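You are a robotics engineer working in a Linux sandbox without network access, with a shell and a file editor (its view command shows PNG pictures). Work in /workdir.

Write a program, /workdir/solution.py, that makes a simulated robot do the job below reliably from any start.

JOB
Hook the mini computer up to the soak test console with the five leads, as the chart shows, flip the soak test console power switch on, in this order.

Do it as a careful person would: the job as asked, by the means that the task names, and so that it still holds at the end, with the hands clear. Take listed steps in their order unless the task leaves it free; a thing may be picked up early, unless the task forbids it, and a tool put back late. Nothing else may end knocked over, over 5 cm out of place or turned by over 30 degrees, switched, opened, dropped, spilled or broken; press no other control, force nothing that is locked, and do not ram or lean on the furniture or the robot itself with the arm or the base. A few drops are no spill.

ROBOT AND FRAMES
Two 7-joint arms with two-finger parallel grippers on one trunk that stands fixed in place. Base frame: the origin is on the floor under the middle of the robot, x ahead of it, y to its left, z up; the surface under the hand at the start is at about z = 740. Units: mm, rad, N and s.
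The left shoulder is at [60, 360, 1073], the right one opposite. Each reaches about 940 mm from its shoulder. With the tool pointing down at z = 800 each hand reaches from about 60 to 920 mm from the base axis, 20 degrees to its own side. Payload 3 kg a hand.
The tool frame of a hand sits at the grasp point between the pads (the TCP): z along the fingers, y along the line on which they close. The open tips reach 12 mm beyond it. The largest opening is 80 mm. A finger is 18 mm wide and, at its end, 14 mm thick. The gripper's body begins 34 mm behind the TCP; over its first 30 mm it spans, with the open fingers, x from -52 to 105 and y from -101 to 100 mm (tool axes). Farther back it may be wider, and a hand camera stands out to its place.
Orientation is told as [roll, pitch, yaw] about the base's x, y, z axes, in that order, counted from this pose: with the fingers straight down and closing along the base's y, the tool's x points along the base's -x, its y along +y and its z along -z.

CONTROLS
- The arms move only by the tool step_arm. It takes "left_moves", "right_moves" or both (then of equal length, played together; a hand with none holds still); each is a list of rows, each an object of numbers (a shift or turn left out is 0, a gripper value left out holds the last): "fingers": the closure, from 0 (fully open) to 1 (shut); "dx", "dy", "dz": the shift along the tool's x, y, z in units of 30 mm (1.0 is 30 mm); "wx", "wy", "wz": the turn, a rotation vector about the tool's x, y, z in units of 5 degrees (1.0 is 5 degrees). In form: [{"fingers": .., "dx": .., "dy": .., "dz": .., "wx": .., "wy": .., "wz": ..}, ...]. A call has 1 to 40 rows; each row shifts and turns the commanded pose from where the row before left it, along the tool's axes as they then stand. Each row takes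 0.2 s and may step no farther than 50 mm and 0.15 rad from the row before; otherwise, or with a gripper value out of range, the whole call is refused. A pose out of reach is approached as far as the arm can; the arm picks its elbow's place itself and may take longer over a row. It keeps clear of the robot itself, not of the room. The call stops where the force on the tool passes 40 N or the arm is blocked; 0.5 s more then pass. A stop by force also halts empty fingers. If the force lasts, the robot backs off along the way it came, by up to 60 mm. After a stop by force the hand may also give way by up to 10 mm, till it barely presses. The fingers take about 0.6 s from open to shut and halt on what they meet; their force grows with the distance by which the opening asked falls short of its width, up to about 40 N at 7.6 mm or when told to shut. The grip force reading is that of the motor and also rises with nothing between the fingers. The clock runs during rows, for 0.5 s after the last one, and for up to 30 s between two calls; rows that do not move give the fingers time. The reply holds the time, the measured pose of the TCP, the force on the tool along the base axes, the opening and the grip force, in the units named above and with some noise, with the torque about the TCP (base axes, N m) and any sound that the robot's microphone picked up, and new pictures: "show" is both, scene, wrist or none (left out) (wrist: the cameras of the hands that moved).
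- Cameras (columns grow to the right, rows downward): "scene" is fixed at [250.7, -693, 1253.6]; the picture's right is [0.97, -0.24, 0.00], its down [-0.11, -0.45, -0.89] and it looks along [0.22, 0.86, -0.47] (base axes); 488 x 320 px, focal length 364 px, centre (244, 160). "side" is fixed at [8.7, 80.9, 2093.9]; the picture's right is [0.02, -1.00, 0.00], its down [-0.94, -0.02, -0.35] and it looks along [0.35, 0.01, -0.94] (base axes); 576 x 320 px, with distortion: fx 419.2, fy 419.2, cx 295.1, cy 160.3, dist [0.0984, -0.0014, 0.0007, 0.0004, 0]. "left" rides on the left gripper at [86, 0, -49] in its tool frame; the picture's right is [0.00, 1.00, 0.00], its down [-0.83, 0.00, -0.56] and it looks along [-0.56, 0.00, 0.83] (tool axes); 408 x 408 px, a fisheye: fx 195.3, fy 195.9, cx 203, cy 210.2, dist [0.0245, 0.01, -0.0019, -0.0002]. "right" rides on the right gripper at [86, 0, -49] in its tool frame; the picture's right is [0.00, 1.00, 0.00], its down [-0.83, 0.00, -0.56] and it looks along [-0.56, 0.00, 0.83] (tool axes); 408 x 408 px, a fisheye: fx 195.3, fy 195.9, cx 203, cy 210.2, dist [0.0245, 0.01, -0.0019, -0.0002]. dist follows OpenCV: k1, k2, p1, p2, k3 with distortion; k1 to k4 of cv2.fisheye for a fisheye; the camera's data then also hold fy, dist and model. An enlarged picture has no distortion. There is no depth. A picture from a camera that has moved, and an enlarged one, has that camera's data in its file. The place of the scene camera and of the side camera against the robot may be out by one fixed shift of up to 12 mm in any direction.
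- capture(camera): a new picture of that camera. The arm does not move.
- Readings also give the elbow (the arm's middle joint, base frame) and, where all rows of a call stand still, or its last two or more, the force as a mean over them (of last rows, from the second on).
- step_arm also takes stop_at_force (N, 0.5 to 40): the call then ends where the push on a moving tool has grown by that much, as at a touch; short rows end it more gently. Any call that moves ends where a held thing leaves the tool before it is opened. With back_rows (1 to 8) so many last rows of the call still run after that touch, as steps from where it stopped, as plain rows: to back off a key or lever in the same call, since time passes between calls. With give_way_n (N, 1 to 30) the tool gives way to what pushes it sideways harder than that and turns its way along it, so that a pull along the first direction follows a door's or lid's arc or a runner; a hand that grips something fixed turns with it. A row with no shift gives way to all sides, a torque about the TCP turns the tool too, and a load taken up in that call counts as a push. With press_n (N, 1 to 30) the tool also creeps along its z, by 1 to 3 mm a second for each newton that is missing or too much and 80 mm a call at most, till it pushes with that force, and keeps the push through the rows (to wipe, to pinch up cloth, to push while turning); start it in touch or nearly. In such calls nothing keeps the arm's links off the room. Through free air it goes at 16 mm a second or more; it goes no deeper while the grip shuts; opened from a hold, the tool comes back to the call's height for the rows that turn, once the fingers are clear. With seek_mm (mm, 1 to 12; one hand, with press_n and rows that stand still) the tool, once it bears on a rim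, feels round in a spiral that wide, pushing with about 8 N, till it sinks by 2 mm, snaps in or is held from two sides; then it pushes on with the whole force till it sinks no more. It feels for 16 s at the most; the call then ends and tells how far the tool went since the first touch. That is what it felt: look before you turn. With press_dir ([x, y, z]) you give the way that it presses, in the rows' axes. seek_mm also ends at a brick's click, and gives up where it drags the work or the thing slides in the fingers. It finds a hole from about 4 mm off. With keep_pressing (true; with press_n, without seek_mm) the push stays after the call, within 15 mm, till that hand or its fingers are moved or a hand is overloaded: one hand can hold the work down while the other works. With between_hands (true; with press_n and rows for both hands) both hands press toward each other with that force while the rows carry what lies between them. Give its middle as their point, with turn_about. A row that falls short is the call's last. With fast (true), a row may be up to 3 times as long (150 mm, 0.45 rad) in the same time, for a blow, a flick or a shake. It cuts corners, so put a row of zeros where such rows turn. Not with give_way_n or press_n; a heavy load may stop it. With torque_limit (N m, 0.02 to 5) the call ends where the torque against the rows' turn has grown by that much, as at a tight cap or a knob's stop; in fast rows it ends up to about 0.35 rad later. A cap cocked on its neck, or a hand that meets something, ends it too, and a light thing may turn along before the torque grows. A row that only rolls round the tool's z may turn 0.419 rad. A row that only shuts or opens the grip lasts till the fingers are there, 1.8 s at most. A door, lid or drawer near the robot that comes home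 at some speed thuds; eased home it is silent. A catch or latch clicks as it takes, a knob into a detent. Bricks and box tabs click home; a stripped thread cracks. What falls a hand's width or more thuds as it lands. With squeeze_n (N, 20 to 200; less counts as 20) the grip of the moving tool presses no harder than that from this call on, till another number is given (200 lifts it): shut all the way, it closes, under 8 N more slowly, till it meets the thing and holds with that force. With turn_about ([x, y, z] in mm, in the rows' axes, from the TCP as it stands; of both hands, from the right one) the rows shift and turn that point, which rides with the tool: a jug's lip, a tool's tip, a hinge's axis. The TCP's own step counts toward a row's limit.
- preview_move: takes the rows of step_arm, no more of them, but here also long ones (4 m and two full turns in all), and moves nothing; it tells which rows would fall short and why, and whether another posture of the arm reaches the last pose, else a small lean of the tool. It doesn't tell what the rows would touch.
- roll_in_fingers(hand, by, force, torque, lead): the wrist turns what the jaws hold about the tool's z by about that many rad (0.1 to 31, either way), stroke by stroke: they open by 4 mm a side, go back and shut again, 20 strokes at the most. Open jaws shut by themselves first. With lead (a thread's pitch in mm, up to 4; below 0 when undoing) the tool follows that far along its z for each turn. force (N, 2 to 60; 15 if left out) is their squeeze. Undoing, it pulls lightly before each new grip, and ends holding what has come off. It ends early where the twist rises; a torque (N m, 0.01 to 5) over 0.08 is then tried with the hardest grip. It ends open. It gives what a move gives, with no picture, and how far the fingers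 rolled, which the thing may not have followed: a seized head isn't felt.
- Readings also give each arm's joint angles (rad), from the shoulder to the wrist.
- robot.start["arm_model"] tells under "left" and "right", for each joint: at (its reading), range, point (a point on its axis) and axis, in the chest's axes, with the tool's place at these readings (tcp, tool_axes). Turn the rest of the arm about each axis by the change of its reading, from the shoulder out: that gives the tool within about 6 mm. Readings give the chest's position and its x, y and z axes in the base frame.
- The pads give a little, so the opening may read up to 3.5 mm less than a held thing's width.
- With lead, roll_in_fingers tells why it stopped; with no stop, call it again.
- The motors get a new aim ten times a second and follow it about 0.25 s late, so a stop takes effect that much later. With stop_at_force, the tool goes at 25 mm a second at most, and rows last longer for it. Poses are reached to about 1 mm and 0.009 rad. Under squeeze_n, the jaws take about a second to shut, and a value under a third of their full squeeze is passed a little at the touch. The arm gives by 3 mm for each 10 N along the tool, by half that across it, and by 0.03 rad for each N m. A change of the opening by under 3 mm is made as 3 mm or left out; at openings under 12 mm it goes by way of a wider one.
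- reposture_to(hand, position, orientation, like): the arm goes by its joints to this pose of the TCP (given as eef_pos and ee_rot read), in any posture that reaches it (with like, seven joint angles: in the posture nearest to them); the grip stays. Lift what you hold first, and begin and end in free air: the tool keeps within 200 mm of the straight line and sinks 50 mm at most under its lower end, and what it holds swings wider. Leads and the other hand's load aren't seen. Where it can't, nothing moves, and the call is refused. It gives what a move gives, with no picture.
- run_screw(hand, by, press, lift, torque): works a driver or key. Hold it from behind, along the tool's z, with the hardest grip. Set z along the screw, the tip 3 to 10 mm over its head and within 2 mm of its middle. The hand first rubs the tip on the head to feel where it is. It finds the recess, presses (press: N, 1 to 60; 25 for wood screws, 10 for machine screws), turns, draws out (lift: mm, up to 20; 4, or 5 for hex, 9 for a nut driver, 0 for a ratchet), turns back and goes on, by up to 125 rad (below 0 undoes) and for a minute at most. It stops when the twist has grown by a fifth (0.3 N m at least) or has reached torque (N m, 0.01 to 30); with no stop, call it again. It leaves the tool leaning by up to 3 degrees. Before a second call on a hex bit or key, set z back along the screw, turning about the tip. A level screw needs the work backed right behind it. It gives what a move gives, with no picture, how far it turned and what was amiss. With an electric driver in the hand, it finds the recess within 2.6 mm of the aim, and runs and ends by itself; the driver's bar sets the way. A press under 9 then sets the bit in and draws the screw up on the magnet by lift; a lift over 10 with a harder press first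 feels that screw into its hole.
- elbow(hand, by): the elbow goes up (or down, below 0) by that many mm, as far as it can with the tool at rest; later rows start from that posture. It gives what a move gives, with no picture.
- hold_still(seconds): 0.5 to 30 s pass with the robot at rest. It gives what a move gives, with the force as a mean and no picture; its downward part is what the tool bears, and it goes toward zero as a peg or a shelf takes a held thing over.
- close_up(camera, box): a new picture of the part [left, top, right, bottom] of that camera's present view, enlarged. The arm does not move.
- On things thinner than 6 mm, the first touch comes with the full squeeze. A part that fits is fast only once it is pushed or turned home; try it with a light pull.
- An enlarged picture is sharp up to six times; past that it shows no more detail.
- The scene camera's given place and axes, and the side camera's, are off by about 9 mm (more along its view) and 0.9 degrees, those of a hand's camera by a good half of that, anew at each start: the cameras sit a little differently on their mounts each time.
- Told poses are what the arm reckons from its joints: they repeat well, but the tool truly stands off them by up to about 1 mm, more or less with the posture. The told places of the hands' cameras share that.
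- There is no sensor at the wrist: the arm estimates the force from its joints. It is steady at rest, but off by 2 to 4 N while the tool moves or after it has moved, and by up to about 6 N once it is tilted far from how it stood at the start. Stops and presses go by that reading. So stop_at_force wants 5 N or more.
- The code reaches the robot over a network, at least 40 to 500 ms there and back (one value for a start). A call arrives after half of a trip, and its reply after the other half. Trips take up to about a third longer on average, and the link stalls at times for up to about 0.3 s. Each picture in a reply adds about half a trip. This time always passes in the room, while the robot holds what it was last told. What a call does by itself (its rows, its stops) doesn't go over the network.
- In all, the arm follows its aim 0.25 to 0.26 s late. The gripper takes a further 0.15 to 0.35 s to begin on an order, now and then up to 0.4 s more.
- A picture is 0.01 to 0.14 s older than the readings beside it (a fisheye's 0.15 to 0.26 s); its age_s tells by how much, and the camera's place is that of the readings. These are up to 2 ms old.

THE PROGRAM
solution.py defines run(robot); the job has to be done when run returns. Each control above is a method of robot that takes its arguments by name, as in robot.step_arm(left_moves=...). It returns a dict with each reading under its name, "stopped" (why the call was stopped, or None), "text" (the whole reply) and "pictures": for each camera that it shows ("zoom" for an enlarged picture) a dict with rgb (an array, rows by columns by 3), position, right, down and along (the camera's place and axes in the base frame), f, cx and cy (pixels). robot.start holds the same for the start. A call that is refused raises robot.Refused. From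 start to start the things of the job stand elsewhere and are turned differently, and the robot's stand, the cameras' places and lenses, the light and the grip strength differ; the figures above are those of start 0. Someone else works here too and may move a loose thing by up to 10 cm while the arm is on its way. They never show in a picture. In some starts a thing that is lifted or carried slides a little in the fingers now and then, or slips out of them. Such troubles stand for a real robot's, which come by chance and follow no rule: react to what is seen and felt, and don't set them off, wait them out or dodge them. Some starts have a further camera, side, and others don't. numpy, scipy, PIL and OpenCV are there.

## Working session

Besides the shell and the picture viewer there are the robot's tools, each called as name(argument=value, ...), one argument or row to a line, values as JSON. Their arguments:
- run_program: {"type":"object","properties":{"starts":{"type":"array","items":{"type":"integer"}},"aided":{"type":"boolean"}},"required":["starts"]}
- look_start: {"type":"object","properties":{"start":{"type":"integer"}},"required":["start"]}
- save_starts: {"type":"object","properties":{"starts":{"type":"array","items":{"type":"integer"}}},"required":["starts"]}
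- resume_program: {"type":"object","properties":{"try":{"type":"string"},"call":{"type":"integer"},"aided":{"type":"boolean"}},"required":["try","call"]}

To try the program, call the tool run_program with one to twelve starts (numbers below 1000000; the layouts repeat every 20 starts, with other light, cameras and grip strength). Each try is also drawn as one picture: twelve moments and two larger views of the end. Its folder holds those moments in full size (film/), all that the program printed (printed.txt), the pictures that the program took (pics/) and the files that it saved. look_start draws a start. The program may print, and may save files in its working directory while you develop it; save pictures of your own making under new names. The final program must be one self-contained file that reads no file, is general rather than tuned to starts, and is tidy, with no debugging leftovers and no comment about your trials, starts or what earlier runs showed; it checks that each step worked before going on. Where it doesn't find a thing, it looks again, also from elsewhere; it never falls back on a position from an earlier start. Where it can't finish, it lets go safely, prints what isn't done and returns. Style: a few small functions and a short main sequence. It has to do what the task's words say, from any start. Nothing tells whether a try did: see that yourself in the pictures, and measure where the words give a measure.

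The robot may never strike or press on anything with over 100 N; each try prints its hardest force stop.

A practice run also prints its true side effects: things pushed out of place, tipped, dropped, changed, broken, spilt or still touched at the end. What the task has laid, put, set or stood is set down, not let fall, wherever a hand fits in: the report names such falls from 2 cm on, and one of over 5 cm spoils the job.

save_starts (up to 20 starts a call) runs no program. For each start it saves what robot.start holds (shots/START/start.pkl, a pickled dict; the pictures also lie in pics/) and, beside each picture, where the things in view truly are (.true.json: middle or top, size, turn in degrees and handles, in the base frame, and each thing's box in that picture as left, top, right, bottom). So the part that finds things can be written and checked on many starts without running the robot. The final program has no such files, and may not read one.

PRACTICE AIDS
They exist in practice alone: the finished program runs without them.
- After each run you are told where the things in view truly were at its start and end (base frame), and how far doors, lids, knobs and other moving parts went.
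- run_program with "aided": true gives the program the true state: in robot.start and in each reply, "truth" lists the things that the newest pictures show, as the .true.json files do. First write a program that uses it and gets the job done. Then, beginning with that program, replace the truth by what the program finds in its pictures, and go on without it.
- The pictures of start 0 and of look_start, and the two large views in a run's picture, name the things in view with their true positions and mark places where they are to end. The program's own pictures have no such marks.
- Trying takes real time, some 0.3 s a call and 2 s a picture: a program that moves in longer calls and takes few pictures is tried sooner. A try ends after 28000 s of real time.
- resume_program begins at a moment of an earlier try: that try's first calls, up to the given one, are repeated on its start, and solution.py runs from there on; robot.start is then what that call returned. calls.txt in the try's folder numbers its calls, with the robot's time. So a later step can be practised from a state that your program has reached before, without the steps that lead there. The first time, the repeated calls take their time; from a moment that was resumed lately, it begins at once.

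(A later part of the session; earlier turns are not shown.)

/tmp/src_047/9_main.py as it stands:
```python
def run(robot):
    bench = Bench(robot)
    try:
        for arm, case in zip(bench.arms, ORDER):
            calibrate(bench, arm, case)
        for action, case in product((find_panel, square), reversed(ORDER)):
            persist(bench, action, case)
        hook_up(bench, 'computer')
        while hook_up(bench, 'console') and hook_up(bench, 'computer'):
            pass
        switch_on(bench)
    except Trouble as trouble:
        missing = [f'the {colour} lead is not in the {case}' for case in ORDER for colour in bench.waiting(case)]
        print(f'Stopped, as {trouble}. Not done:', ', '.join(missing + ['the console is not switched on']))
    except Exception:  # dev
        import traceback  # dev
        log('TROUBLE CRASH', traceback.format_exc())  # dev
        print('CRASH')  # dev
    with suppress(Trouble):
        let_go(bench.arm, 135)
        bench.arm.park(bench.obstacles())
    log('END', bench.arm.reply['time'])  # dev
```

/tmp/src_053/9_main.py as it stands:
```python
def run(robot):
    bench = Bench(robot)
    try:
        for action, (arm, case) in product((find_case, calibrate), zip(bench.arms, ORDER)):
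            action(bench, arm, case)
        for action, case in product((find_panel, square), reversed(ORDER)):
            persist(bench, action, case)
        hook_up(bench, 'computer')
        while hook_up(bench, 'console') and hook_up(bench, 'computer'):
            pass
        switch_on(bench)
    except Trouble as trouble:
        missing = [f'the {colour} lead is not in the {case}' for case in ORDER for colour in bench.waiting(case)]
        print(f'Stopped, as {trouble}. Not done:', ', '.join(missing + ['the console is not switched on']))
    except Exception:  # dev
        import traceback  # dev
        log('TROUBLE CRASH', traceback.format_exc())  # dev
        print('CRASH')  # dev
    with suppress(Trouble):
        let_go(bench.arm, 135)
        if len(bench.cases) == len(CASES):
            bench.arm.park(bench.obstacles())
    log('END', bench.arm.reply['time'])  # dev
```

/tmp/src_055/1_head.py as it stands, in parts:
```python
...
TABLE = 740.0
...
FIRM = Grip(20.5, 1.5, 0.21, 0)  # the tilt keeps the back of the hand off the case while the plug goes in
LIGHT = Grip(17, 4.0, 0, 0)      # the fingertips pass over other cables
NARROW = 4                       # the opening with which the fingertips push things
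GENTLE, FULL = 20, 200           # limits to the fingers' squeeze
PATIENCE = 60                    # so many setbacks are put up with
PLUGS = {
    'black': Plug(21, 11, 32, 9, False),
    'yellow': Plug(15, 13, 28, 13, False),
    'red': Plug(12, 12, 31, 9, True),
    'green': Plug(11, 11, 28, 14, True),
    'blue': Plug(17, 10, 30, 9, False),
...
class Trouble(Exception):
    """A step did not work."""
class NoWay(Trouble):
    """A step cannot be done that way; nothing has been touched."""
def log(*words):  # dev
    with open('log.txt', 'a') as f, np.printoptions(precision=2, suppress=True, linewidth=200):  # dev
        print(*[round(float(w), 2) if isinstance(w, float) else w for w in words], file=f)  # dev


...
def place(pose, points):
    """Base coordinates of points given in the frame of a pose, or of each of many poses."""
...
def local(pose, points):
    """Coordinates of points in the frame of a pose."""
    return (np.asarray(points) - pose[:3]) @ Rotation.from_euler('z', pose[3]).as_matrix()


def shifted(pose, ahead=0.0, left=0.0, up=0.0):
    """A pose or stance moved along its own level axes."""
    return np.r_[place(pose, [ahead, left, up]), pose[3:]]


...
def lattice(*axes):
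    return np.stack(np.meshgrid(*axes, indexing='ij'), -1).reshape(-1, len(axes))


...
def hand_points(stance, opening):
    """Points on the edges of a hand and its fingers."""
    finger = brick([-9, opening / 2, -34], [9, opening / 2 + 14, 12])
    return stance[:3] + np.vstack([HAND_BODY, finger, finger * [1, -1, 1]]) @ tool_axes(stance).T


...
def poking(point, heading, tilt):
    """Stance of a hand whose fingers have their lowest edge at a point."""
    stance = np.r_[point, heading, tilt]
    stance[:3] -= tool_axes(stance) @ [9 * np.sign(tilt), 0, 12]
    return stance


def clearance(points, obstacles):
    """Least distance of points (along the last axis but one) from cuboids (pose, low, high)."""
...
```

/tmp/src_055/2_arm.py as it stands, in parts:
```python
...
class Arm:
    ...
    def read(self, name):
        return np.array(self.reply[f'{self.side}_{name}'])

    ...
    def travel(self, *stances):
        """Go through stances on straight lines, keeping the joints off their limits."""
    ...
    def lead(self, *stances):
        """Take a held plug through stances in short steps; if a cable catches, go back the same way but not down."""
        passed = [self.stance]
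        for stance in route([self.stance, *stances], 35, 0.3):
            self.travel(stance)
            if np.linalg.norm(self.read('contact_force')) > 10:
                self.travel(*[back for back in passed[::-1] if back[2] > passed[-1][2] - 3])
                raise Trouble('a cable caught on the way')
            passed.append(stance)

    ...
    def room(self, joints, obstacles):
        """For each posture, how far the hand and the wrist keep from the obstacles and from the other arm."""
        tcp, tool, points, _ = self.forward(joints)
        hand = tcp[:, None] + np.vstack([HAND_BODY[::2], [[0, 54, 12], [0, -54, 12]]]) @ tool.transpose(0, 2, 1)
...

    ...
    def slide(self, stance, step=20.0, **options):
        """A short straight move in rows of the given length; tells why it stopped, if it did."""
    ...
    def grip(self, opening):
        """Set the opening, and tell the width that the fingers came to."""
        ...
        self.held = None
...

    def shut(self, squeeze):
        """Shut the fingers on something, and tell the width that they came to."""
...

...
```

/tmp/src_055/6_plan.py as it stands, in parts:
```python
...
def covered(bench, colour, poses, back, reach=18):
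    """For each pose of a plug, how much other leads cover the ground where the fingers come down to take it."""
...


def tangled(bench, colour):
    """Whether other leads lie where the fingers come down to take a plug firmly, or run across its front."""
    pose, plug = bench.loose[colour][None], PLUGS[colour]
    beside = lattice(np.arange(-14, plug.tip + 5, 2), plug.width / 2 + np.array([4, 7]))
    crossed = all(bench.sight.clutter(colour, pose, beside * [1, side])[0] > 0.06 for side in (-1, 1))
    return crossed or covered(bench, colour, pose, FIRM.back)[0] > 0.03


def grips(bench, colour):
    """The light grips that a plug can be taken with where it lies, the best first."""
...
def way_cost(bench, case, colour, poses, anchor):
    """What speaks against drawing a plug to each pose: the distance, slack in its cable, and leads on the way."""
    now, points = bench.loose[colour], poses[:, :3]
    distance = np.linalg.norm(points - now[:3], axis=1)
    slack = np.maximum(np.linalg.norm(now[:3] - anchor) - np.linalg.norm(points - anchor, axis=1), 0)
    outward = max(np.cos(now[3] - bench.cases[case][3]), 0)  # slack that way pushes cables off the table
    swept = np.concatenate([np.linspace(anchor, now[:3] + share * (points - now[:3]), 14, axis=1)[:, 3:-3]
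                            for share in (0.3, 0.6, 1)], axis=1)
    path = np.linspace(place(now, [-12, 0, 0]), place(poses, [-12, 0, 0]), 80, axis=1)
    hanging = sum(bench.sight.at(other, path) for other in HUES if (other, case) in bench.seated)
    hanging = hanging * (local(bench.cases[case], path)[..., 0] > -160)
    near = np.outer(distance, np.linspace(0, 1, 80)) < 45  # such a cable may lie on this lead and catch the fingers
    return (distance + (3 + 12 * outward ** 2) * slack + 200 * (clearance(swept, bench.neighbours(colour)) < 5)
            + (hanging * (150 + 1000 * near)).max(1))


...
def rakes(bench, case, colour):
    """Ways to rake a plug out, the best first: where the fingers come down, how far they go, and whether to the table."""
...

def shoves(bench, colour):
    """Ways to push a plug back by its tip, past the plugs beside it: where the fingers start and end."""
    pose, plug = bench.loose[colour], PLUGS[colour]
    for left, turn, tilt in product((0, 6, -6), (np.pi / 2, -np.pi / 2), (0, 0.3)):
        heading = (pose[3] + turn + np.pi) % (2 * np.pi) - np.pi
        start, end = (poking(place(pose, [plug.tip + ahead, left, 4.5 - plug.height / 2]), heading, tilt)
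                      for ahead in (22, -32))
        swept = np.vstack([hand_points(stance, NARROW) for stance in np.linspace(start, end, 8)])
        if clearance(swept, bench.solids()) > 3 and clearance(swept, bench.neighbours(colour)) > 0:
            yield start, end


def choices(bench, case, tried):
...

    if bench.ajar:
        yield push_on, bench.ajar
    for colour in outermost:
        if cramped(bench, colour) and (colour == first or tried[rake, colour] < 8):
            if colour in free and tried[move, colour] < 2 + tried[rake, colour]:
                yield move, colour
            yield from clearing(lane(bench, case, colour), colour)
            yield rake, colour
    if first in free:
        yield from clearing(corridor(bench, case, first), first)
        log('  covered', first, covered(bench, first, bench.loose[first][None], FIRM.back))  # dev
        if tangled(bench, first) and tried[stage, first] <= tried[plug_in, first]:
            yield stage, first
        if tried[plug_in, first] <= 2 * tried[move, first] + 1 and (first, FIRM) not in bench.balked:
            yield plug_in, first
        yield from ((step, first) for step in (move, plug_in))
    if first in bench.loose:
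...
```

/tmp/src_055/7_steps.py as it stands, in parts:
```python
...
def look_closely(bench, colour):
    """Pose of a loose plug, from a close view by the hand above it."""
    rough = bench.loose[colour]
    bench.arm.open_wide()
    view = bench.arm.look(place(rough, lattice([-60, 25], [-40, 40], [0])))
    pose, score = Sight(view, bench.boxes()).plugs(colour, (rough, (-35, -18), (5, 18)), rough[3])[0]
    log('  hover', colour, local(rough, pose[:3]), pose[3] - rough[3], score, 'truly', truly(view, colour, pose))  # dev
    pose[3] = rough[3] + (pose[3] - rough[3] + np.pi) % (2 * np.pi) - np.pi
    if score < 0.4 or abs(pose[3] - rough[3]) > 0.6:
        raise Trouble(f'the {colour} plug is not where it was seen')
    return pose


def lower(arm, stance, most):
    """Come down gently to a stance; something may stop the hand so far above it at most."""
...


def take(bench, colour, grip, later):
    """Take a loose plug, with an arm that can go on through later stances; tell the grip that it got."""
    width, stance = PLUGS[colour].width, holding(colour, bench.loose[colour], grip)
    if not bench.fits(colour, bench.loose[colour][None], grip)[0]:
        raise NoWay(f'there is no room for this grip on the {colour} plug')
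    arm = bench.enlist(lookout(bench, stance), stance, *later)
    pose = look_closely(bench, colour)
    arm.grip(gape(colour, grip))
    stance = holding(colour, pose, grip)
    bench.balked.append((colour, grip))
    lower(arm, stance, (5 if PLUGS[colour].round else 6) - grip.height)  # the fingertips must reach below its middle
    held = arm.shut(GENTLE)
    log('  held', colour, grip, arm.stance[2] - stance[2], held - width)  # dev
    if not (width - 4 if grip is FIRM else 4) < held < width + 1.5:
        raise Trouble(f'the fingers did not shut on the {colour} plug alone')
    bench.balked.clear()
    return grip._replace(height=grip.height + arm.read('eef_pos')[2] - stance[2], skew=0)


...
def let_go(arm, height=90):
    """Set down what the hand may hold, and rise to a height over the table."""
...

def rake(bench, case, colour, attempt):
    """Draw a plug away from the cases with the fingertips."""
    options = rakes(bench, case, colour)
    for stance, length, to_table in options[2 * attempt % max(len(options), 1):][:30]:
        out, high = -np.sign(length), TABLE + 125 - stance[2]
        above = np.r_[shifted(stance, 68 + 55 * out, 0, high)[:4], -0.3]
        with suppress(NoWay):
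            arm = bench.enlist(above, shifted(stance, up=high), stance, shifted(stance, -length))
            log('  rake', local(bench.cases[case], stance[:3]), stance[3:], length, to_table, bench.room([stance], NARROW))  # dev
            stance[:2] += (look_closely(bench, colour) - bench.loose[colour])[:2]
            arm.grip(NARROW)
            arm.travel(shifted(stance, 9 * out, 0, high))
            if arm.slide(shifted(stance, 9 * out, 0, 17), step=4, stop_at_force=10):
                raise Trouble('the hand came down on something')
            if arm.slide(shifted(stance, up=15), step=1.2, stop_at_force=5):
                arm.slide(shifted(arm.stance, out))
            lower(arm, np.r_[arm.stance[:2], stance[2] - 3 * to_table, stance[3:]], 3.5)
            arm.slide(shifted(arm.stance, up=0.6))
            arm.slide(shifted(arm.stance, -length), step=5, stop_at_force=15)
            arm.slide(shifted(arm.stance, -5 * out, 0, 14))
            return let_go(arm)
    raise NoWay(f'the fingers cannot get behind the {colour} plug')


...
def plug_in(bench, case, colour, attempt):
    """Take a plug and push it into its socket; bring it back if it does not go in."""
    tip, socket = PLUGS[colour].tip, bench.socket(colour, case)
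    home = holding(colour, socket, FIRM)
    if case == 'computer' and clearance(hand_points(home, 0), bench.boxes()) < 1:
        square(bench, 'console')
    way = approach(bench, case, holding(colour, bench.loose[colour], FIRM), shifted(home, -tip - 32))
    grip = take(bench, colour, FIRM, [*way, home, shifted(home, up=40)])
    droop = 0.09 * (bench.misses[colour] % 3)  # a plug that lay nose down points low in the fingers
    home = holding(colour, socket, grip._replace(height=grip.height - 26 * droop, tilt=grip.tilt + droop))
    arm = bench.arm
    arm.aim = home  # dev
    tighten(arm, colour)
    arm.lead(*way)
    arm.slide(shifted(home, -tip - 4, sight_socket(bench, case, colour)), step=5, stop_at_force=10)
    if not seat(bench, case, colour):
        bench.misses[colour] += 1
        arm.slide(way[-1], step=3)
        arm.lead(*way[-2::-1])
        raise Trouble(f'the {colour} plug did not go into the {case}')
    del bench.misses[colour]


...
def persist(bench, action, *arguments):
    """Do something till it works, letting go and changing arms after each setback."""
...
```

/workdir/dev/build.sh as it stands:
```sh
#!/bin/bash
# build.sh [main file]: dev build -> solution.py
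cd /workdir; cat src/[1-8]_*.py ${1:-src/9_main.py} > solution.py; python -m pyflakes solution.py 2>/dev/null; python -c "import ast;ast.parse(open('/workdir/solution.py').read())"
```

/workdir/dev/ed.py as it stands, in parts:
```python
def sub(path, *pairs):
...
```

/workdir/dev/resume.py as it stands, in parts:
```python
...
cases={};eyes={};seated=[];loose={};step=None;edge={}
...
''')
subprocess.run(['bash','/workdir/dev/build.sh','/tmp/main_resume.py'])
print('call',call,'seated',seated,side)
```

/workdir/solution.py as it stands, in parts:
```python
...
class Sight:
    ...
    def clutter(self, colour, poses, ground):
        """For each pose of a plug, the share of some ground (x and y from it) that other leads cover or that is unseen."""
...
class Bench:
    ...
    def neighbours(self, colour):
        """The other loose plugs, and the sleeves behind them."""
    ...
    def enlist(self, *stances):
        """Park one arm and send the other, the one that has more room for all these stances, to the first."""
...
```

```bash
cd /workdir; cat > /tmp/e.py <<'EOF'
import sys; sys.path.insert(0,'/workdir/dev')
from ed import sub
sub('2_arm.py', "np.linalg.norm(self.read('contact_force')) > 10:", "np.linalg.norm(self.read('contact_force')) > 8:")
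sub('6_plan.py',
'''def tangled(bench, colour):
    """Whether other leads lie where the fingers come down to take a plug firmly, or run across its front."""
    pose, plug = bench.loose[colour][None], PLUGS[colour]
    beside = lattice(np.arange(-14, plug.tip + 5, 2), plug.width / 2 + np.array([4, 7]))
    crossed = all(bench.sight.clutter(colour, pose, beside * [1, side])[0] > 0.06 for side in (-1, 1))
    return crossed or covered(bench, colour, pose, FIRM.back)[0] > 0.03
''',
'''def crossed(bench, colour):
    """Whether another lead runs across a plug's front."""
    pose, plug = bench.loose[colour][None], PLUGS[colour]
    beside = lattice(np.arange(-14, plug.tip + 5, 2), plug.width / 2 + np.array([4, 7]))
    return all(bench.sight.clutter(colour, pose, beside * [1, side])[0] > 0.06 for side in (-1, 1))


def tangled(bench, colour):
    """Whether other leads are in the way of taking a plug firmly and lifting it."""
    return crossed(bench, colour) or covered(bench, colour, bench.loose[colour][None], FIRM.back)[0] > 0.03
''',
'''            + (hanging * (150 + 1000 * near)).max(1))''',
'''            + (hanging * (150 + 1000 * near)).max(1) + 600 * crossed(bench, colour) * (local(now, points)[:, 0] > -20))''',
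'''def shoves(bench, colour):''',
'''def plucks(bench, case, colour):
    """Stances in which the hand leans out from a case, and its open fingers span a plug that lies along it."""
    pose, plug = bench.cases[case], PLUGS[colour]
    middle = local(pose, place(bench.loose[colour], [(plug.tip - plug.body) / 2 - 6, 0, 0]))
    for out, tilt in product((1, 4, 7, 10), (-0.55, -0.7, -0.85)):
        stance = poking(place(pose, [middle[0] - out, middle[1], -41]), pose[3] + np.pi, tilt)
        if bench.room([stance], WIDE) > 1 and clearance(hand_points(stance, WIDE), bench.neighbours(colour)) > 1:
            yield stance


def shoves(bench, colour):''',
'''            yield rake, colour
''',
'''            yield from sorted([(rake, colour), (pluck, colour)], key=lambda way: tried[way] + 3 * (way[0] is pluck))
''')
sub('1_head.py', "NARROW = 4                       # the opening with which the fingertips push things\n",
 "NARROW, WIDE = 4, 72             # the openings with which the fingers push things, and span a plug's length\n")
sub('7_steps.py',
'''    if score < 0.4 or abs(pose[3] - rough[3]) > 0.6:
        raise Trouble(f'the {colour} plug is not where it was seen')
    return pose
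''',
'''    if score < 0.4:
        raise Trouble(f'the {colour} plug is not where it was seen')
    if abs(pose[3] - rough[3]) > 0.6:
        bench.loose[colour] = pose
        bench.grips[colour] = grips(bench, colour)
        raise NoWay(f'the {colour} plug points another way than it seemed to')
    return pose
''',
'''def take(bench, colour, grip, later):
    """Take a loose plug, with an arm that can go on through later stances; tell the grip that it got."""
''',
'''def take(bench, colour, grip, later, excess=1.5):
    """Take a loose plug, with an arm that can go on through later stances; tell the grip that it got.

    The fingers may stay open by some excess over the plug's width at most.
    """
''',
"< held < width + 1.5:", "< held < width + excess:",
"grip = take(bench, colour, FIRM, [*way, home, shifted(home, up=40)])",
"grip = take(bench, colour, FIRM, [*way, home, shifted(home, up=40)], -0.1 if attempt < 3 else 1.5)",
'''def rake(bench, case, colour, attempt):
    """Draw a plug away from the cases with the fingertips."""
    options = rakes(bench, case, colour)
    for stance, length, to_table in options[2 * attempt % max(len(options), 1):][:30]:
        out, high = -np.sign(length), TABLE + 125 - stance[2]
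        above = np.r_[shifted(stance, 68 + 55 * out, 0, high)[:4], -0.3]
        with suppress(NoWay):
            arm = bench.enlist(above, shifted(stance, up=high), stance, shifted(stance, -length))
            log('  rake', local(bench.cases[case], stance[:3]), stance[3:], length, to_table, bench.room([stance], NARROW))  # dev
            stance[:2] += (look_closely(bench, colour) - bench.loose[colour])[:2]
            arm.grip(NARROW)
            arm.travel(shifted(stance, 9 * out, 0, high))
            if arm.slide(shifted(stance, 9 * out, 0, 17), step=4, stop_at_force=10):
                raise Trouble('the hand came down on something')
            if arm.slide(shifted(stance, up=15), step=1.2, stop_at_force=5):
                arm.slide(shifted(arm.stance, out))
            lower(arm, np.r_[arm.stance[:2], stance[2] - 3 * to_table, stance[3:]], 3.5)
            arm.slide(shifted(arm.stance, up=0.6))
            arm.slide(shifted(arm.stance, -length), step=5, stop_at_force=15)
            arm.slide(shifted(arm.stance, -5 * out, 0, 14))
            return let_go(arm)
    raise NoWay(f'the fingers cannot get behind the {colour} plug')
''',
'''def reach_in(bench, colour, stance, length, opening, to_table):
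    """Bring the fingers down by a plug close before a case, with an arm that can then go back by some length."""
    out, high = -np.sign(length), TABLE + 125 - stance[2]
    above = np.r_[shifted(stance, 68 + 55 * out, 0, high)[:4], -0.3]
    arm = bench.enlist(above, shifted(stance, up=high), stance, shifted(stance, -length))
    log('  reach', stance, length, to_table, bench.room([stance], opening))  # dev
    stance[:2] += (look_closely(bench, colour) - bench.loose[colour])[:2]
    arm.grip(opening)
    arm.travel(shifted(stance, 9 * out, 0, high))
    if arm.slide(shifted(stance, 9 * out, 0, 17), step=4, stop_at_force=10):
        raise Trouble('the hand came down on something')
    if arm.slide(shifted(stance, up=15), step=1.2, stop_at_force=5):
        arm.slide(shifted(arm.stance, out))
    lower(arm, np.r_[arm.stance[:2], stance[2] - 3 * to_table, stance[3:]], 3.5)
    arm.slide(shifted(arm.stance, up=0.6))
    return arm


def rake(bench, case, colour, attempt):
    """Draw a plug away from the cases with the fingertips."""
    options = rakes(bench, case, colour)
    for stance, length, to_table in options[2 * attempt % max(len(options), 1):][:30]:
        with suppress(NoWay):
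            arm = reach_in(bench, colour, stance, length, NARROW, to_table)
            arm.slide(shifted(arm.stance, -length), step=5, stop_at_force=15)
            arm.slide(shifted(arm.stance, 5 * np.sign(length), 0, 14))
            return let_go(arm)
    raise NoWay(f'the fingers cannot get behind the {colour} plug')


def pluck(bench, case, colour, attempt):
    """Draw a plug that lies along a case away from it, holding it by its two ends."""
    options = list(plucks(bench, case, colour))
    for stance in options[attempt % max(len(options), 1):]:
        with suppress(NoWay):
            arm = reach_in(bench, colour, stance, -55, WIDE, False)
            arm.shut(GENTLE)
            arm.slide(shifted(arm.stance, 55), step=5, stop_at_force=15)
            arm.grip(WIDE)
            return let_go(arm)
    raise NoWay(f'the fingers cannot get round the {colour} plug')
''')
EOF
python /tmp/e.py; cat > /tmp/body.py <<'EOF'
def body(bench):
    tried = Counter()
    for _ in range(4):
        persist(bench, advance, 'console', tried)
EOF
python dev/resume.py 055_start210 72 /tmp/body.py
cat > /tmp/t.py <<'EOF'
import sys; sys.path.insert(0,'/workdir')
from solution import *
class B(Bench):
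    def __init__(s): pass
b=B(); b.cases={'console':np.array([499.17,78.58,782,0]),'computer':np.array([560,360,782,0.])}
b.seated={('black','console'),('red','console')}
p=b.cases['console']
b.loose={'yellow':np.r_[place(p,[-7,-178,-35.5]),-1.6]}
for s in plucks(b,'console','yellow'): print(np.round(local(p,s[:3]),1),s[3:],b.room([s],WIDE))
EOF
cd /tmp; python /tmp/t.py
```

```text
call 608 seated [('green', 'computer'), ('yellow', 'computer'), ('blue', 'computer'), ('black', 'computer'), ('red', 'computer'), ('black', 'console'), ('red', 'console')] left
[ -16.7 -164.5  -26.3] [ 3.14159265 -0.85      ] 1.7261098230029006
[ -17.5 -164.5  -26. ] [ 3.14159265 -0.7       ] 2.247952966899902
[ -19.7 -164.5  -26.3] [ 3.14159265 -0.85      ] 4.726109823002901
```

View /workdir/v/a.png

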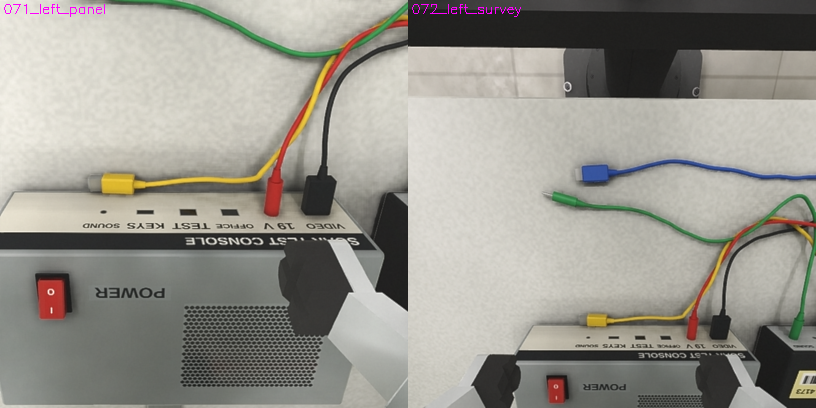

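resume_program(
  try="055_start210",
  call=608,
  aided=true,
)

```text
start 210: the program ran to its end; ended at 1117 s after 130 calls; force stops 1, the hardest at 40 N; side effects: none; picture: runs/057_start210/film.png
truly, at the start (base frame, mm): red power lead middle [358.0, 123.0, 745.0]; red power plug middle [349.0, 358.0, 746.0], turned 1.0 degrees; red power plug middle [393.0, -110.0, 747.0], turned -163.0 degrees; black video lead middle [437.0, 174.0, 742.0]; black video plug middle [438.0, 413.0, 745.0], turned 0.0 degrees; black video plug middle [436.0, -64.0, 745.0], turned 180.0 degrees; blue usb lead middle [288.0, 33.0, 742.0]; blue usb plug middle [272.0, 270.0, 745.0], turned 4.0 degrees; blue usb plug middle [303.0, -204.0, 745.0], turned -176.0 degrees; yellow network lead middle [377.0, 25.0, 743.0]; yellow network plug middle [390.0, 259.0, 746.0], turned 1.0 degrees; yellow network plug middle [366.0, -212.0, 746.0], turned 179.0 degrees; green sound lead middle [350.0, 181.0, 743.0]; green sound plug middle [398.0, 411.0, 745.0], turned -8.0 degrees; green sound plug middle [315.0, -49.0, 745.0], turned -179.0 degrees; soak test console power switch middle [505.0, -116.0, 839.0], turned to -0.0 degrees (shut 0.0, open 26.0)
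truly, at the end (base frame, mm): red power lead middle [393.0, 199.0, 763.0]; red power plug middle [483.0, 376.0, 782.0], turned -88.0 degrees; red power plug middle [483.0, 44.0, 781.0], turned 84.0 degrees; black video lead middle [377.0, 216.0, 757.0]; black video plug middle [482.0, 343.0, 781.0], turned -90.0 degrees; black video plug middle [482.0, 80.0, 782.0], turned -90.0 degrees; blue usb lead middle [331.0, 141.0, 751.0]; blue usb plug middle [483.0, 273.0, 782.0], turned -89.0 degrees; blue usb plug middle [301.0, -80.0, 745.0], turned -177.0 degrees; yellow network lead middle [402.0, 94.0, 756.0]; yellow network plug middle [486.0, 240.0, 782.0], turned -89.0 degrees; yellow network plug middle [379.0, -99.0, 746.0], turned 143.0 degrees; green sound lead middle [371.0, 73.0, 754.0]; green sound plug middle [487.0, 181.0, 782.0], turned -90.0 degrees; green sound plug middle [331.0, -139.0, 746.0], turned 165.0 degrees; soak test console power switch middle [533.0, -125.0, 839.0], turned to -0.0 degrees (shut 0.0, open 26.0)
truly, parts that move: soak test console power switch turns from 0 (shut) to 26 (open) degrees: -0 at the start, -0 to -0 on the way, -0 at the end
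```

```bash
cd /workdir; python dev/sm.py 057 10; sed -n '/STEP pluck/,/pic 8 /p' runs/057_start210/log.txt | sed 's/ q \[[^]]*\]//; s/  */ /g' | cut -c1-200 | head -70; grep -n "STEP\|TROUBLE\|seen yellow" runs/057_start210/log.txt | cut -c1-150
```

```text
057_start210 |Ryel Pyel Mgre Ryel ! Ryel Pyel ! Myel END 1116.9 
     3:hover yellow [-3.85 -2.03 0. ] -0.24 0.56 truly [0.73 1.12 1.5 0.27]
     9:the hand came down on something
     15:hover yellow [-1.45 3.47 0. ] 0.15 0.68 truly [ 1.18 -2.79 2.5 -0.17]
     15:the hand came down on something
     18:hover yellow [2.52 4.06 0. ] 0.13 0.68 truly [-3.4 -3.32 3.5 -0.15]
STEP pluck yellow console 0 914.7
 offer left 0.7
 swing left [359.47 -85.6 865. 3.14 -0.3 ] 8
 way attempt 0 dist 2.5 slack 0.73 room 80.3
 l repo 918.4 [404.1 -55.3 946.6] [ 0.04 0.1 -0.74] F [ 2.6 -0.7 4. ] w 79.9 
 l repo 919.9 [403.1 -58.8 915.8] [ 0.12 0.13 -1.51] F [2.1 0.3 5. ] w 79.9 
 l repo 921.4 [388.9 -70.6 889. ] [ 0.11 0.22 -2.31] F [3.6 0.4 3.2] w 79.9 
 l repo 922.9 [359.9 -85.9 865. ] [-0.01 0.3 3.13] F [0.9 0.2 3. ] w 79.9 
 reach [482.47 -85.88 755.68 3.14 -0.85] -55 False 1.37
 l hold 924.0 [359.7 -86. 865. ] [-0. 0.3 3.14] F [0.9 0.5 2.9] w 79.9 
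 pic 3 hover_yellow
 hover yellow [-3.85 -2.03 0. ] -0.24 0.56 truly [0.73 1.12 1.5 0.27]
 l step 925.3 [359.7 -86. 865.1] [-0. 0.3 3.14] F [0.9 0.5 2.8] w 71.9 
 l repo 926.6 [415.4 -84.2 864.7] [0.01 0.58 3.14] F [1. 0.9 0.5] w 71.9 
 l repo 927.8 [471.7 -81.3 864.7] [0. 0.85 3.14] F [2.1 0.1 2.4] w 71.9 
 l step 933.2 [470.3 -82.5 773.5] [0. 0.85 3.14] F [2.5 1.3 5. ] w 71.9 
 l step 935.3 [479.6 -81.9 771.3] [0. 0.85 3.14] F [1.8 1.3 3.4] w 71.9 
 l step 937.1 [479.4 -82. 756.4] [0. 0.85 3.14] F [2.2 1. 3. ] w 71.9 
 l step 937.8 [479.4 -82. 757.5] [-0. 0.85 3.14] F [2.3 1.4 1.7] w 71.9 
 l step 941.0 [477.9 -82.1 758.6] [ 0. 0.85 -3.14] F [-3.1 2.8 5.7] w 27.1 
 l step 943.8 [424.8 -82.1 758.5] [-0.01 0.85 3.13] F [ 6.9 -0.5 4.4] w 27.1 
 l step 945.1 [424. -82. 757.] [0. 0.85 3.14] F [ 4.1 -0.1 3. ] w 72.3 
 l step 946.5 [423.8 -81.7 831.3] [0. 0.85 3.14] F [ 2.8 -0.2 -0.8] w 72.3 
 offer left 1.0
 swing left [395.85 -61.18 982. 0. -0.2 ] 8
 way attempt 0 dist 2.42 slack 0.93 room 32.02
 l repo 947.9 [443.2 -51.2 866.2] [ 0.4 0.61 -2.14] F [ 2.7 -0.5 2. ] w 72.3 
 l repo 949.2 [438.3 -32.9 898.1] [ 0.43 0.28 -1.39] F [ 1.3 -1.1 0.6] w 72.3 
 l repo 950.6 [419. -36.1 933.9] [ 0.24 0.1 -0.68] F [ 3.7 -0.5 1.6] w 72.3 
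 l repo 952.0 [395.4 -60.8 982.4] [-0. 0.2 -0. ] F [ 2.6 -2.3 0.2] w 72.3 
 l hold 953.0 [395.5 -60.9 982.2] [-0. 0.2 0. ] F [ 2.8 -3.3 0.4] w 72.3 
 pic 4 panel
 fit z 783.16
PANEL console [499.03 78.7 782. -0. ] moved [-0.14 0.12 0. ] 0.6200342 left
 seated black 1.0 0.0
 empty yellow 0.0 0.0
 seated red 1.0 0.0
 empty green 0.0 0.0
 empty blue 0.0 0.0
 pic 5 survey
 seen yellow [ -47.2 -183.28 -1.9 0.73] [-12.43 -67.19 -1.18 0.16] [-31.9 -90.35 -2.08 0.13] [-2.37 -0.64 2.5 0.05]
 seen blue [-198.12 -176. -1.55 0.83] [-203.14 62.89 -2.08 0.19] [-209.54 -120.74 -1.85 0.16] [-1.34 1.33 0. 0.04]
 seen green [-174.1 -212.25 -1.82 0.76] [-128.24 -52. -1.59 0.29] [-164.4 -123.69 -2.06 0.29] [-1.62 0.05 0.5 -0.01]
STEP move green console 0 953.0
 spot costs [39.79 45.33 49.82 53.48 57.94]
 offer left 0.68
 swing left [ 328.63 -116.68 818. -1.82 0. ] 8
 way attempt 0 dist 1.49 slack 0.81 room 41.0
 l repo 958.1 [ 328.8 -116.3 817.9] [ 0. 0. -1.82] F [2.2 1.7 1.5] w 72.3 
 l hold 959.1 [ 328.7 -116.2 817.9] [ 0. 0. -1.82] F [2.2 1.8 1.4] w 72.3 
 pic 6 hover_green
 hover green [-2.26 1.16 0. ] -0.03 0.88 truly [ 0.67 -1.1 0.5 0.01]
 l step 961.0 [ 328.7 -116.2 817.9] [ 0. 0. -1.82] F [2.3 1.8 1.4] w 18.2 
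 l step 963.5 [ 330.5 -115.9 770.5] [ 0. 0. -1.84] F [ 4. -0.8 2.5] w 18.2 
 l step 965.2 [ 331.5 -115.8 755.9] [ 0. 0. -1.84] F [3.3 0.8 0.4] w 18.2 
 l step 966.6 [ 331.5 -115.8 755.9] [ 0. 0. -1.84] F [3.3 0.9 0.6] w 9.9 
 held green Grip(back=17, height=4.0, tilt=0, skew=0) 0.0 -1.1
 to [-173.32 -252. -36.5 ] -1.77 Grip(back=17, height=np.float64(3.8999999999999773), tilt=0, skew=0)
 l repo 967.4 [ 331. -114.7 778.5] [ 0. 0. -1.84] F [ 2.5 -1.8 -1.2] w 9.9 
 l repo 968.3 [ 329.7 -135.8 777.8] [-0. 0. -1.81] F [ 2.3 -0.2 2. ] w 9.9 
 l repo 969.3 [ 328.4 -156.3 777.5] [-0. 0. -1.77] F [2.5 0.3 3.8] w 9.9 
 l step 971.7 [ 328.6 -156.4 756.9] [-0. 0. -1.77] F [0.9 0. 2.1] w 9.9 
 l step 972.8 [ 328.7 -156.5 757. ] [-0. 0. -1.77] F [ 0.9 -0.4 2.3] w 17.8 
 l step 974.2 [ 328.3 -155.5 830.4] [-0. 0. -1.77] F [ 4. -1.1 0.3] w 17.8 
 offer left 1.0
 swing left [395.71 -61.06 982. 0. -0.2 ] 8
 way attempt 0 dist 1.42 slack 0.93 room 53.7
 l repo 976.5 [396. -60.8 982.4] [-0. 0.2 0.01] F [ 3.3 -2.6 1. ] w 17.8 
 l step 977.8 [396. -61. 982.3] [0. 0.2 0. ] F [ 2.6 -3. 0.3] w 79.9 
 l hold 978.9 [396. -61. 982.3] [0. 0.2 0. ] F [ 2.7 -2.9 0.3] w 79.9 
15:  seen yellow [  -6.49 -178.     -1.59    0.69] [-67.71 -12.73  -0.53   0.13] [ -17.02 -104.8    -1.85    0.12] [-2.88 -1.11  1.5   0.04]
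18:STEP rake yellow console 0 914.7
19:STEP pluck yellow console 0 914.7
59:  seen yellow [ -47.2  -183.28   -1.9     0.73] [-12.43 -67.19  -1.18   0.16] [-31.9  -90.35  -2.08   0.13] [-2.37 -0.64  2.5   0.05]
62:STEP move green console 0 953.0
98:  seen yellow [ -44.94 -181.58   -1.84    0.73] [-11.62 -64.9   -1.13   0.16] [-32.39 -89.09  -2.09   0.13] [-2.58 -2.12  2.5  -0.01]
101:STEP rake yellow console 1 978.9
119:TROUBLE the hand came down on something
143:  seen yellow [ -45.66 -181.2    -1.9     0.76] [-11.98 -66.5   -1.18   0.14] [-31.78 -88.66  -2.06   0.12] [-1.36  1.2   1.5   0.01]
146:STEP rake yellow console 2 1017.0
186:  seen yellow [-129.18 -167.74   -2.43    0.72] [-42.49 -81.51  -1.6    0.19] [-57.24 -99.52  -1.82   0.16] [ 0.15  0.89  2.5  -0.02]
190:STEP plug_in yellow console 0 1055.2
208:TROUBLE the hand came down on something
231:  seen yellow [-130.64 -164.43   -2.44    0.71] [-39.6  -77.67  -1.55   0.19] [-56.32 -97.67  -1.85   0.16] [-0.42  0.33  3.5  -0.02]
235:STEP move yellow console 0 1088.4
```

```bash
cd /workdir; sed -n '101,119p;190,208p;235,262p' runs/057_start210/log.txt | sed 's/ q \[[^]]*\]//; s/  */ /g' | cut -c1-190; python dev/t_show.py 057_start210 4 0.8 3 5 9 12 14 15 18 19
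```

```text
STEP rake yellow console 1 978.9
 offer left 0.67
 swing left [358.81 -46.69 865. 3.14 -0.3 ] 8
 way attempt 0 dist 2.54 slack 0.62 room 78.88
 l repo 982.7 [406.7 -44.5 945.4] [ 0.05 0.09 -0.73] F [ 1.8 -3.6 2.5] w 79.9 
 l repo 984.2 [407.5 -39.2 916. ] [ 0.13 0.12 -1.5 ] F [2.3 0.5 2.7] w 79.9 
 l repo 985.7 [392. -41.8 888.9] [ 0.12 0.23 -2.3 ] F [2.9 0.5 1.1] w 79.9 
 l repo 987.2 [359.2 -46.4 864.9] [0. 0.3 3.14] F [2.1 0.4 0.1] w 79.9 
 reach [481.81 -46.81 755.92 3.14 -0.75] -93.5 True 2.34
 l hold 988.2 [359. -46.6 864.9] [0. 0.3 3.14] F [2. 0.2 0. ] w 79.9 
 pic 9 hover_yellow
 hover yellow [-3. 0.95 0. ] -0.07 0.9 truly [ 0.65 -3.02 2.5 0.06]
 l step 990.1 [359. -46.6 864.9] [0. 0.3 3.14] F [1.9 0.1 0. ] w 4.0 
 l repo 991.4 [417. -45.9 864.3] [-0. 0.52 3.14] F [2.8 0.5 2.3] w 4.0 
 l repo 992.5 [475.1 -43.9 864.7] [-0. 0.75 3.14] F [0.7 1.2 1.7] w 4.0 
 l step 997.9 [474.4 -44.4 773.2] [-0.01 0.75 3.14] F [1.1 1.1 5.5] w 4.0 
 l step 1000.0 [484. -44.6 772.2] [-0. 0.75 3.14] F [1.2 2. 4.5] w 4.0 
 l step 1002.2 [483.9 -44.5 756.5] [-0.02 0.75 3.13] F [ 4. -0.2 7.9] w 4.0 
TROUBLE the hand came down on something
STEP plug_in yellow console 0 1055.2
 offer left 0.77
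 swing right [ 370. -660. 1105. -0.77 0. ] 1
 way attempt 0 dist 1.32 slack 0.66 room 80.06
 r repo 1060.3 [ 370.7 -659.6 1105.1] [ 0. 0. -0.77] F [ 0.6 -0.5 0.4] w 79.9 
 swing left [382.43 -72.82 817.11 -2.43 0.21] 8
 way attempt 11 dist 2.54 slack 0.78 room 24.85
 l repo 1062.8 [ 539.8 380. 1072.9] [ 0.26 0.04 -0.53] F [ 1.8 -2. 1.1] w 4.0 
 l repo 1065.1 [449.2 26.7 971.6] [ 0.16 0.19 -1.88] F [2.8 0.1 0.4] w 4.0 
 l repo 1067.1 [421.2 -27.4 889.7] [ 0.02 0.01 -2.19] F [4.5 1.3 3.2] w 4.0 
 l repo 1068.2 [382.6 -73. 816.7] [-0. -0.21 -2.43] F [2.9 2.2 1.2] w 4.0 
 l step 1069.8 [382.5 -72.8 816.9] [-0. -0.21 -2.42] F [3.5 1.9 1.7] w 79.9 
 l hold 1070.8 [382.5 -72.8 816.9] [-0. -0.21 -2.42] F [3.4 1.9 1.5] w 79.9 
 pic 15 hover_yellow
 hover yellow [-1.45 3.47 0. ] 0.15 0.68 truly [ 1.18 -2.79 2.5 -0.17]
 l step 1072.5 [382.5 -72.8 816.9] [-0. -0.21 -2.42] F [3.5 2.2 1.7] w 21.8 
 l step 1075.0 [383.6 -71.9 770.4] [ 0. -0.21 -2.28] F [0.4 0.8 2.4] w 21.8 
 l step 1076.6 [384.3 -72.6 764.5] [ 0. -0.21 -2.28] F [2.2 0.1 0.8] w 21.8 stopped in row 5 (left hand): the force on the tool changed by as much as was asked; the commanded pose now li 
TROUBLE the hand came down on something
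STEP move yellow console 0 1088.4
 spot costs [ 47.62 102.2 161.04 214.22 246.43]
 offer right 0.47
 swing right [378.74 -71.91 818. -2.44 0. ] 8
 way attempt 1 dist 3.4 slack 0.45 room 41.0
 r repo 1092.9 [408.2 -75.6 948.1] [0.03 0.16 0.61] F [0. 0.4 0.3] w 79.9 
 r repo 1094.4 [415.7 -85.8 916.9] [0.06 0.13 1.24] F [ 0.1 -0.3 -0.1] w 79.9 
 r repo 1095.8 [416.4 -90.8 887.3] [0.09 0.1 1.88] F [ 1.5 0.5 -0.4] w 79.9 
 r repo 1097.3 [411.4 -89.2 860.2] [0.1 0.04 2.53] F [1.3 0.5 0.4] w 79.9 
 r repo 1098.8 [398.3 -82.8 837.5] [ 0.07 -0.01 -3.1 ] F [2.1 0.4 1.9] w 79.9 
 r repo 1100.2 [378. -71.9 817.8] [-0. 0. -2.44] F [ 1.4 -1.3 0.8] w 79.9 
 r hold 1101.2 [378.4 -72. 818.1] [ 0. 0. -2.44] F [ 1.1 -1.1 0.9] w 79.9 
 pic 18 hover_yellow
 hover yellow [2.52 4.06 0. ] 0.13 0.68 truly [-3.4 -3.32 3.5 -0.15]
 r step 1102.8 [378.5 -72. 818.1] [ 0. 0. -2.44] F [ 1.2 -1. 0.9] w 21.4 
 r step 1105.4 [378. -75.3 771. ] [ 0. 0. -2.31] F [1.4 0.5 1.3] w 21.4 
 r step 1107.2 [377.3 -75. 756.5] [ 0. 0. -2.31] F [1.7 0.9 1.4] w 21.4 
 r step 1108.7 [377.4 -75. 756.5] [ 0. 0. -2.31] F [1.6 0.7 1.4] w 14.5 
 held yellow Grip(back=17, height=4.0, tilt=0, skew=0) 0.0 -0.5
 to [-128.32 -212. -35.5 ] -1.78 Grip(back=17, height=np.float64(4.5), tilt=0, skew=0)
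 r repo 1109.7 [377.5 -75.6 778. ] [ 0. 0. -2.31] F [ 0.4 0.8 -2. ] w 14.5 
 r repo 1110.7 [373.8 -93.9 778.6] [ 0. -0.01 -2.04] F [ 1.8 1.5 -0.5] w 14.5 
 r repo 1111.8 [ 370.6 -114.5 777.7] [ 0. 0. -1.78] F [ 0.8 2.2 -0.3] w 14.5 
 r step 1114.1 [ 370.9 -113.8 757.8] [ 0. 0. -1.78] F [2.2 1.3 0.2] w 14.5 
 r step 1115.6 [ 370.8 -113.8 757.8] [ 0. 0. -1.78] F [2.1 0.9 0.4] w 22.4 
 r step 1116.9 [ 370.3 -113.8 830.3] [ 0. 0. -1.78] F [ 1.5 0.1 -1.6] w 22.4 
END 1116.9Traceback (most recent call last):
  File "/workdir/dev/t_show.py", line 16, in <module>
    k=int(n.strip('+')); f=glob.glob(f"{d}/{k:03d}_*.pkl")[0]; p=L(f); v=View(p,p['eye'])
                           ~~~~~~~~~~~~~~~~~~~~~~~~~~~~~~~^^^
IndexError: list index out of range
```

View /workdir/v/a.png

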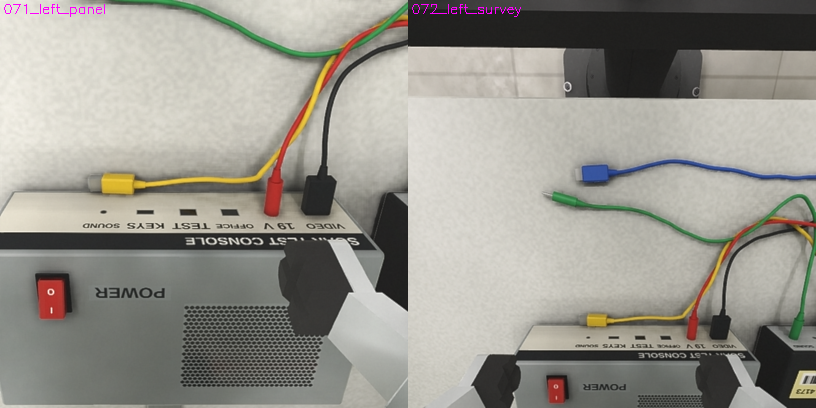

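```bash
cd /workdir; python dev/t_show.py 057_start210 4 0.8 3 5 9 12 14 15 17 18
```

```text
(no output)
```

View /workdir/v/a.png

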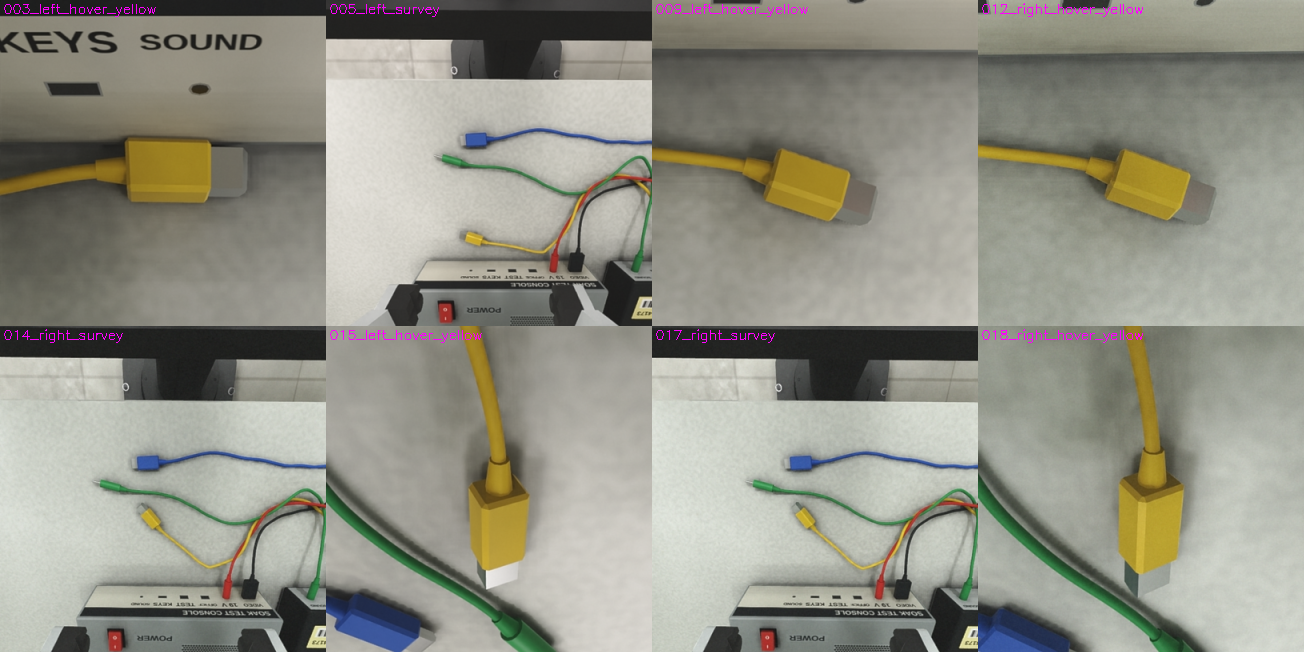

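```bash
cd /workdir; bash dev/build.sh; rm -rf /tmp/src_058; cp -r src /tmp/src_058
```

```text
(no output)
```

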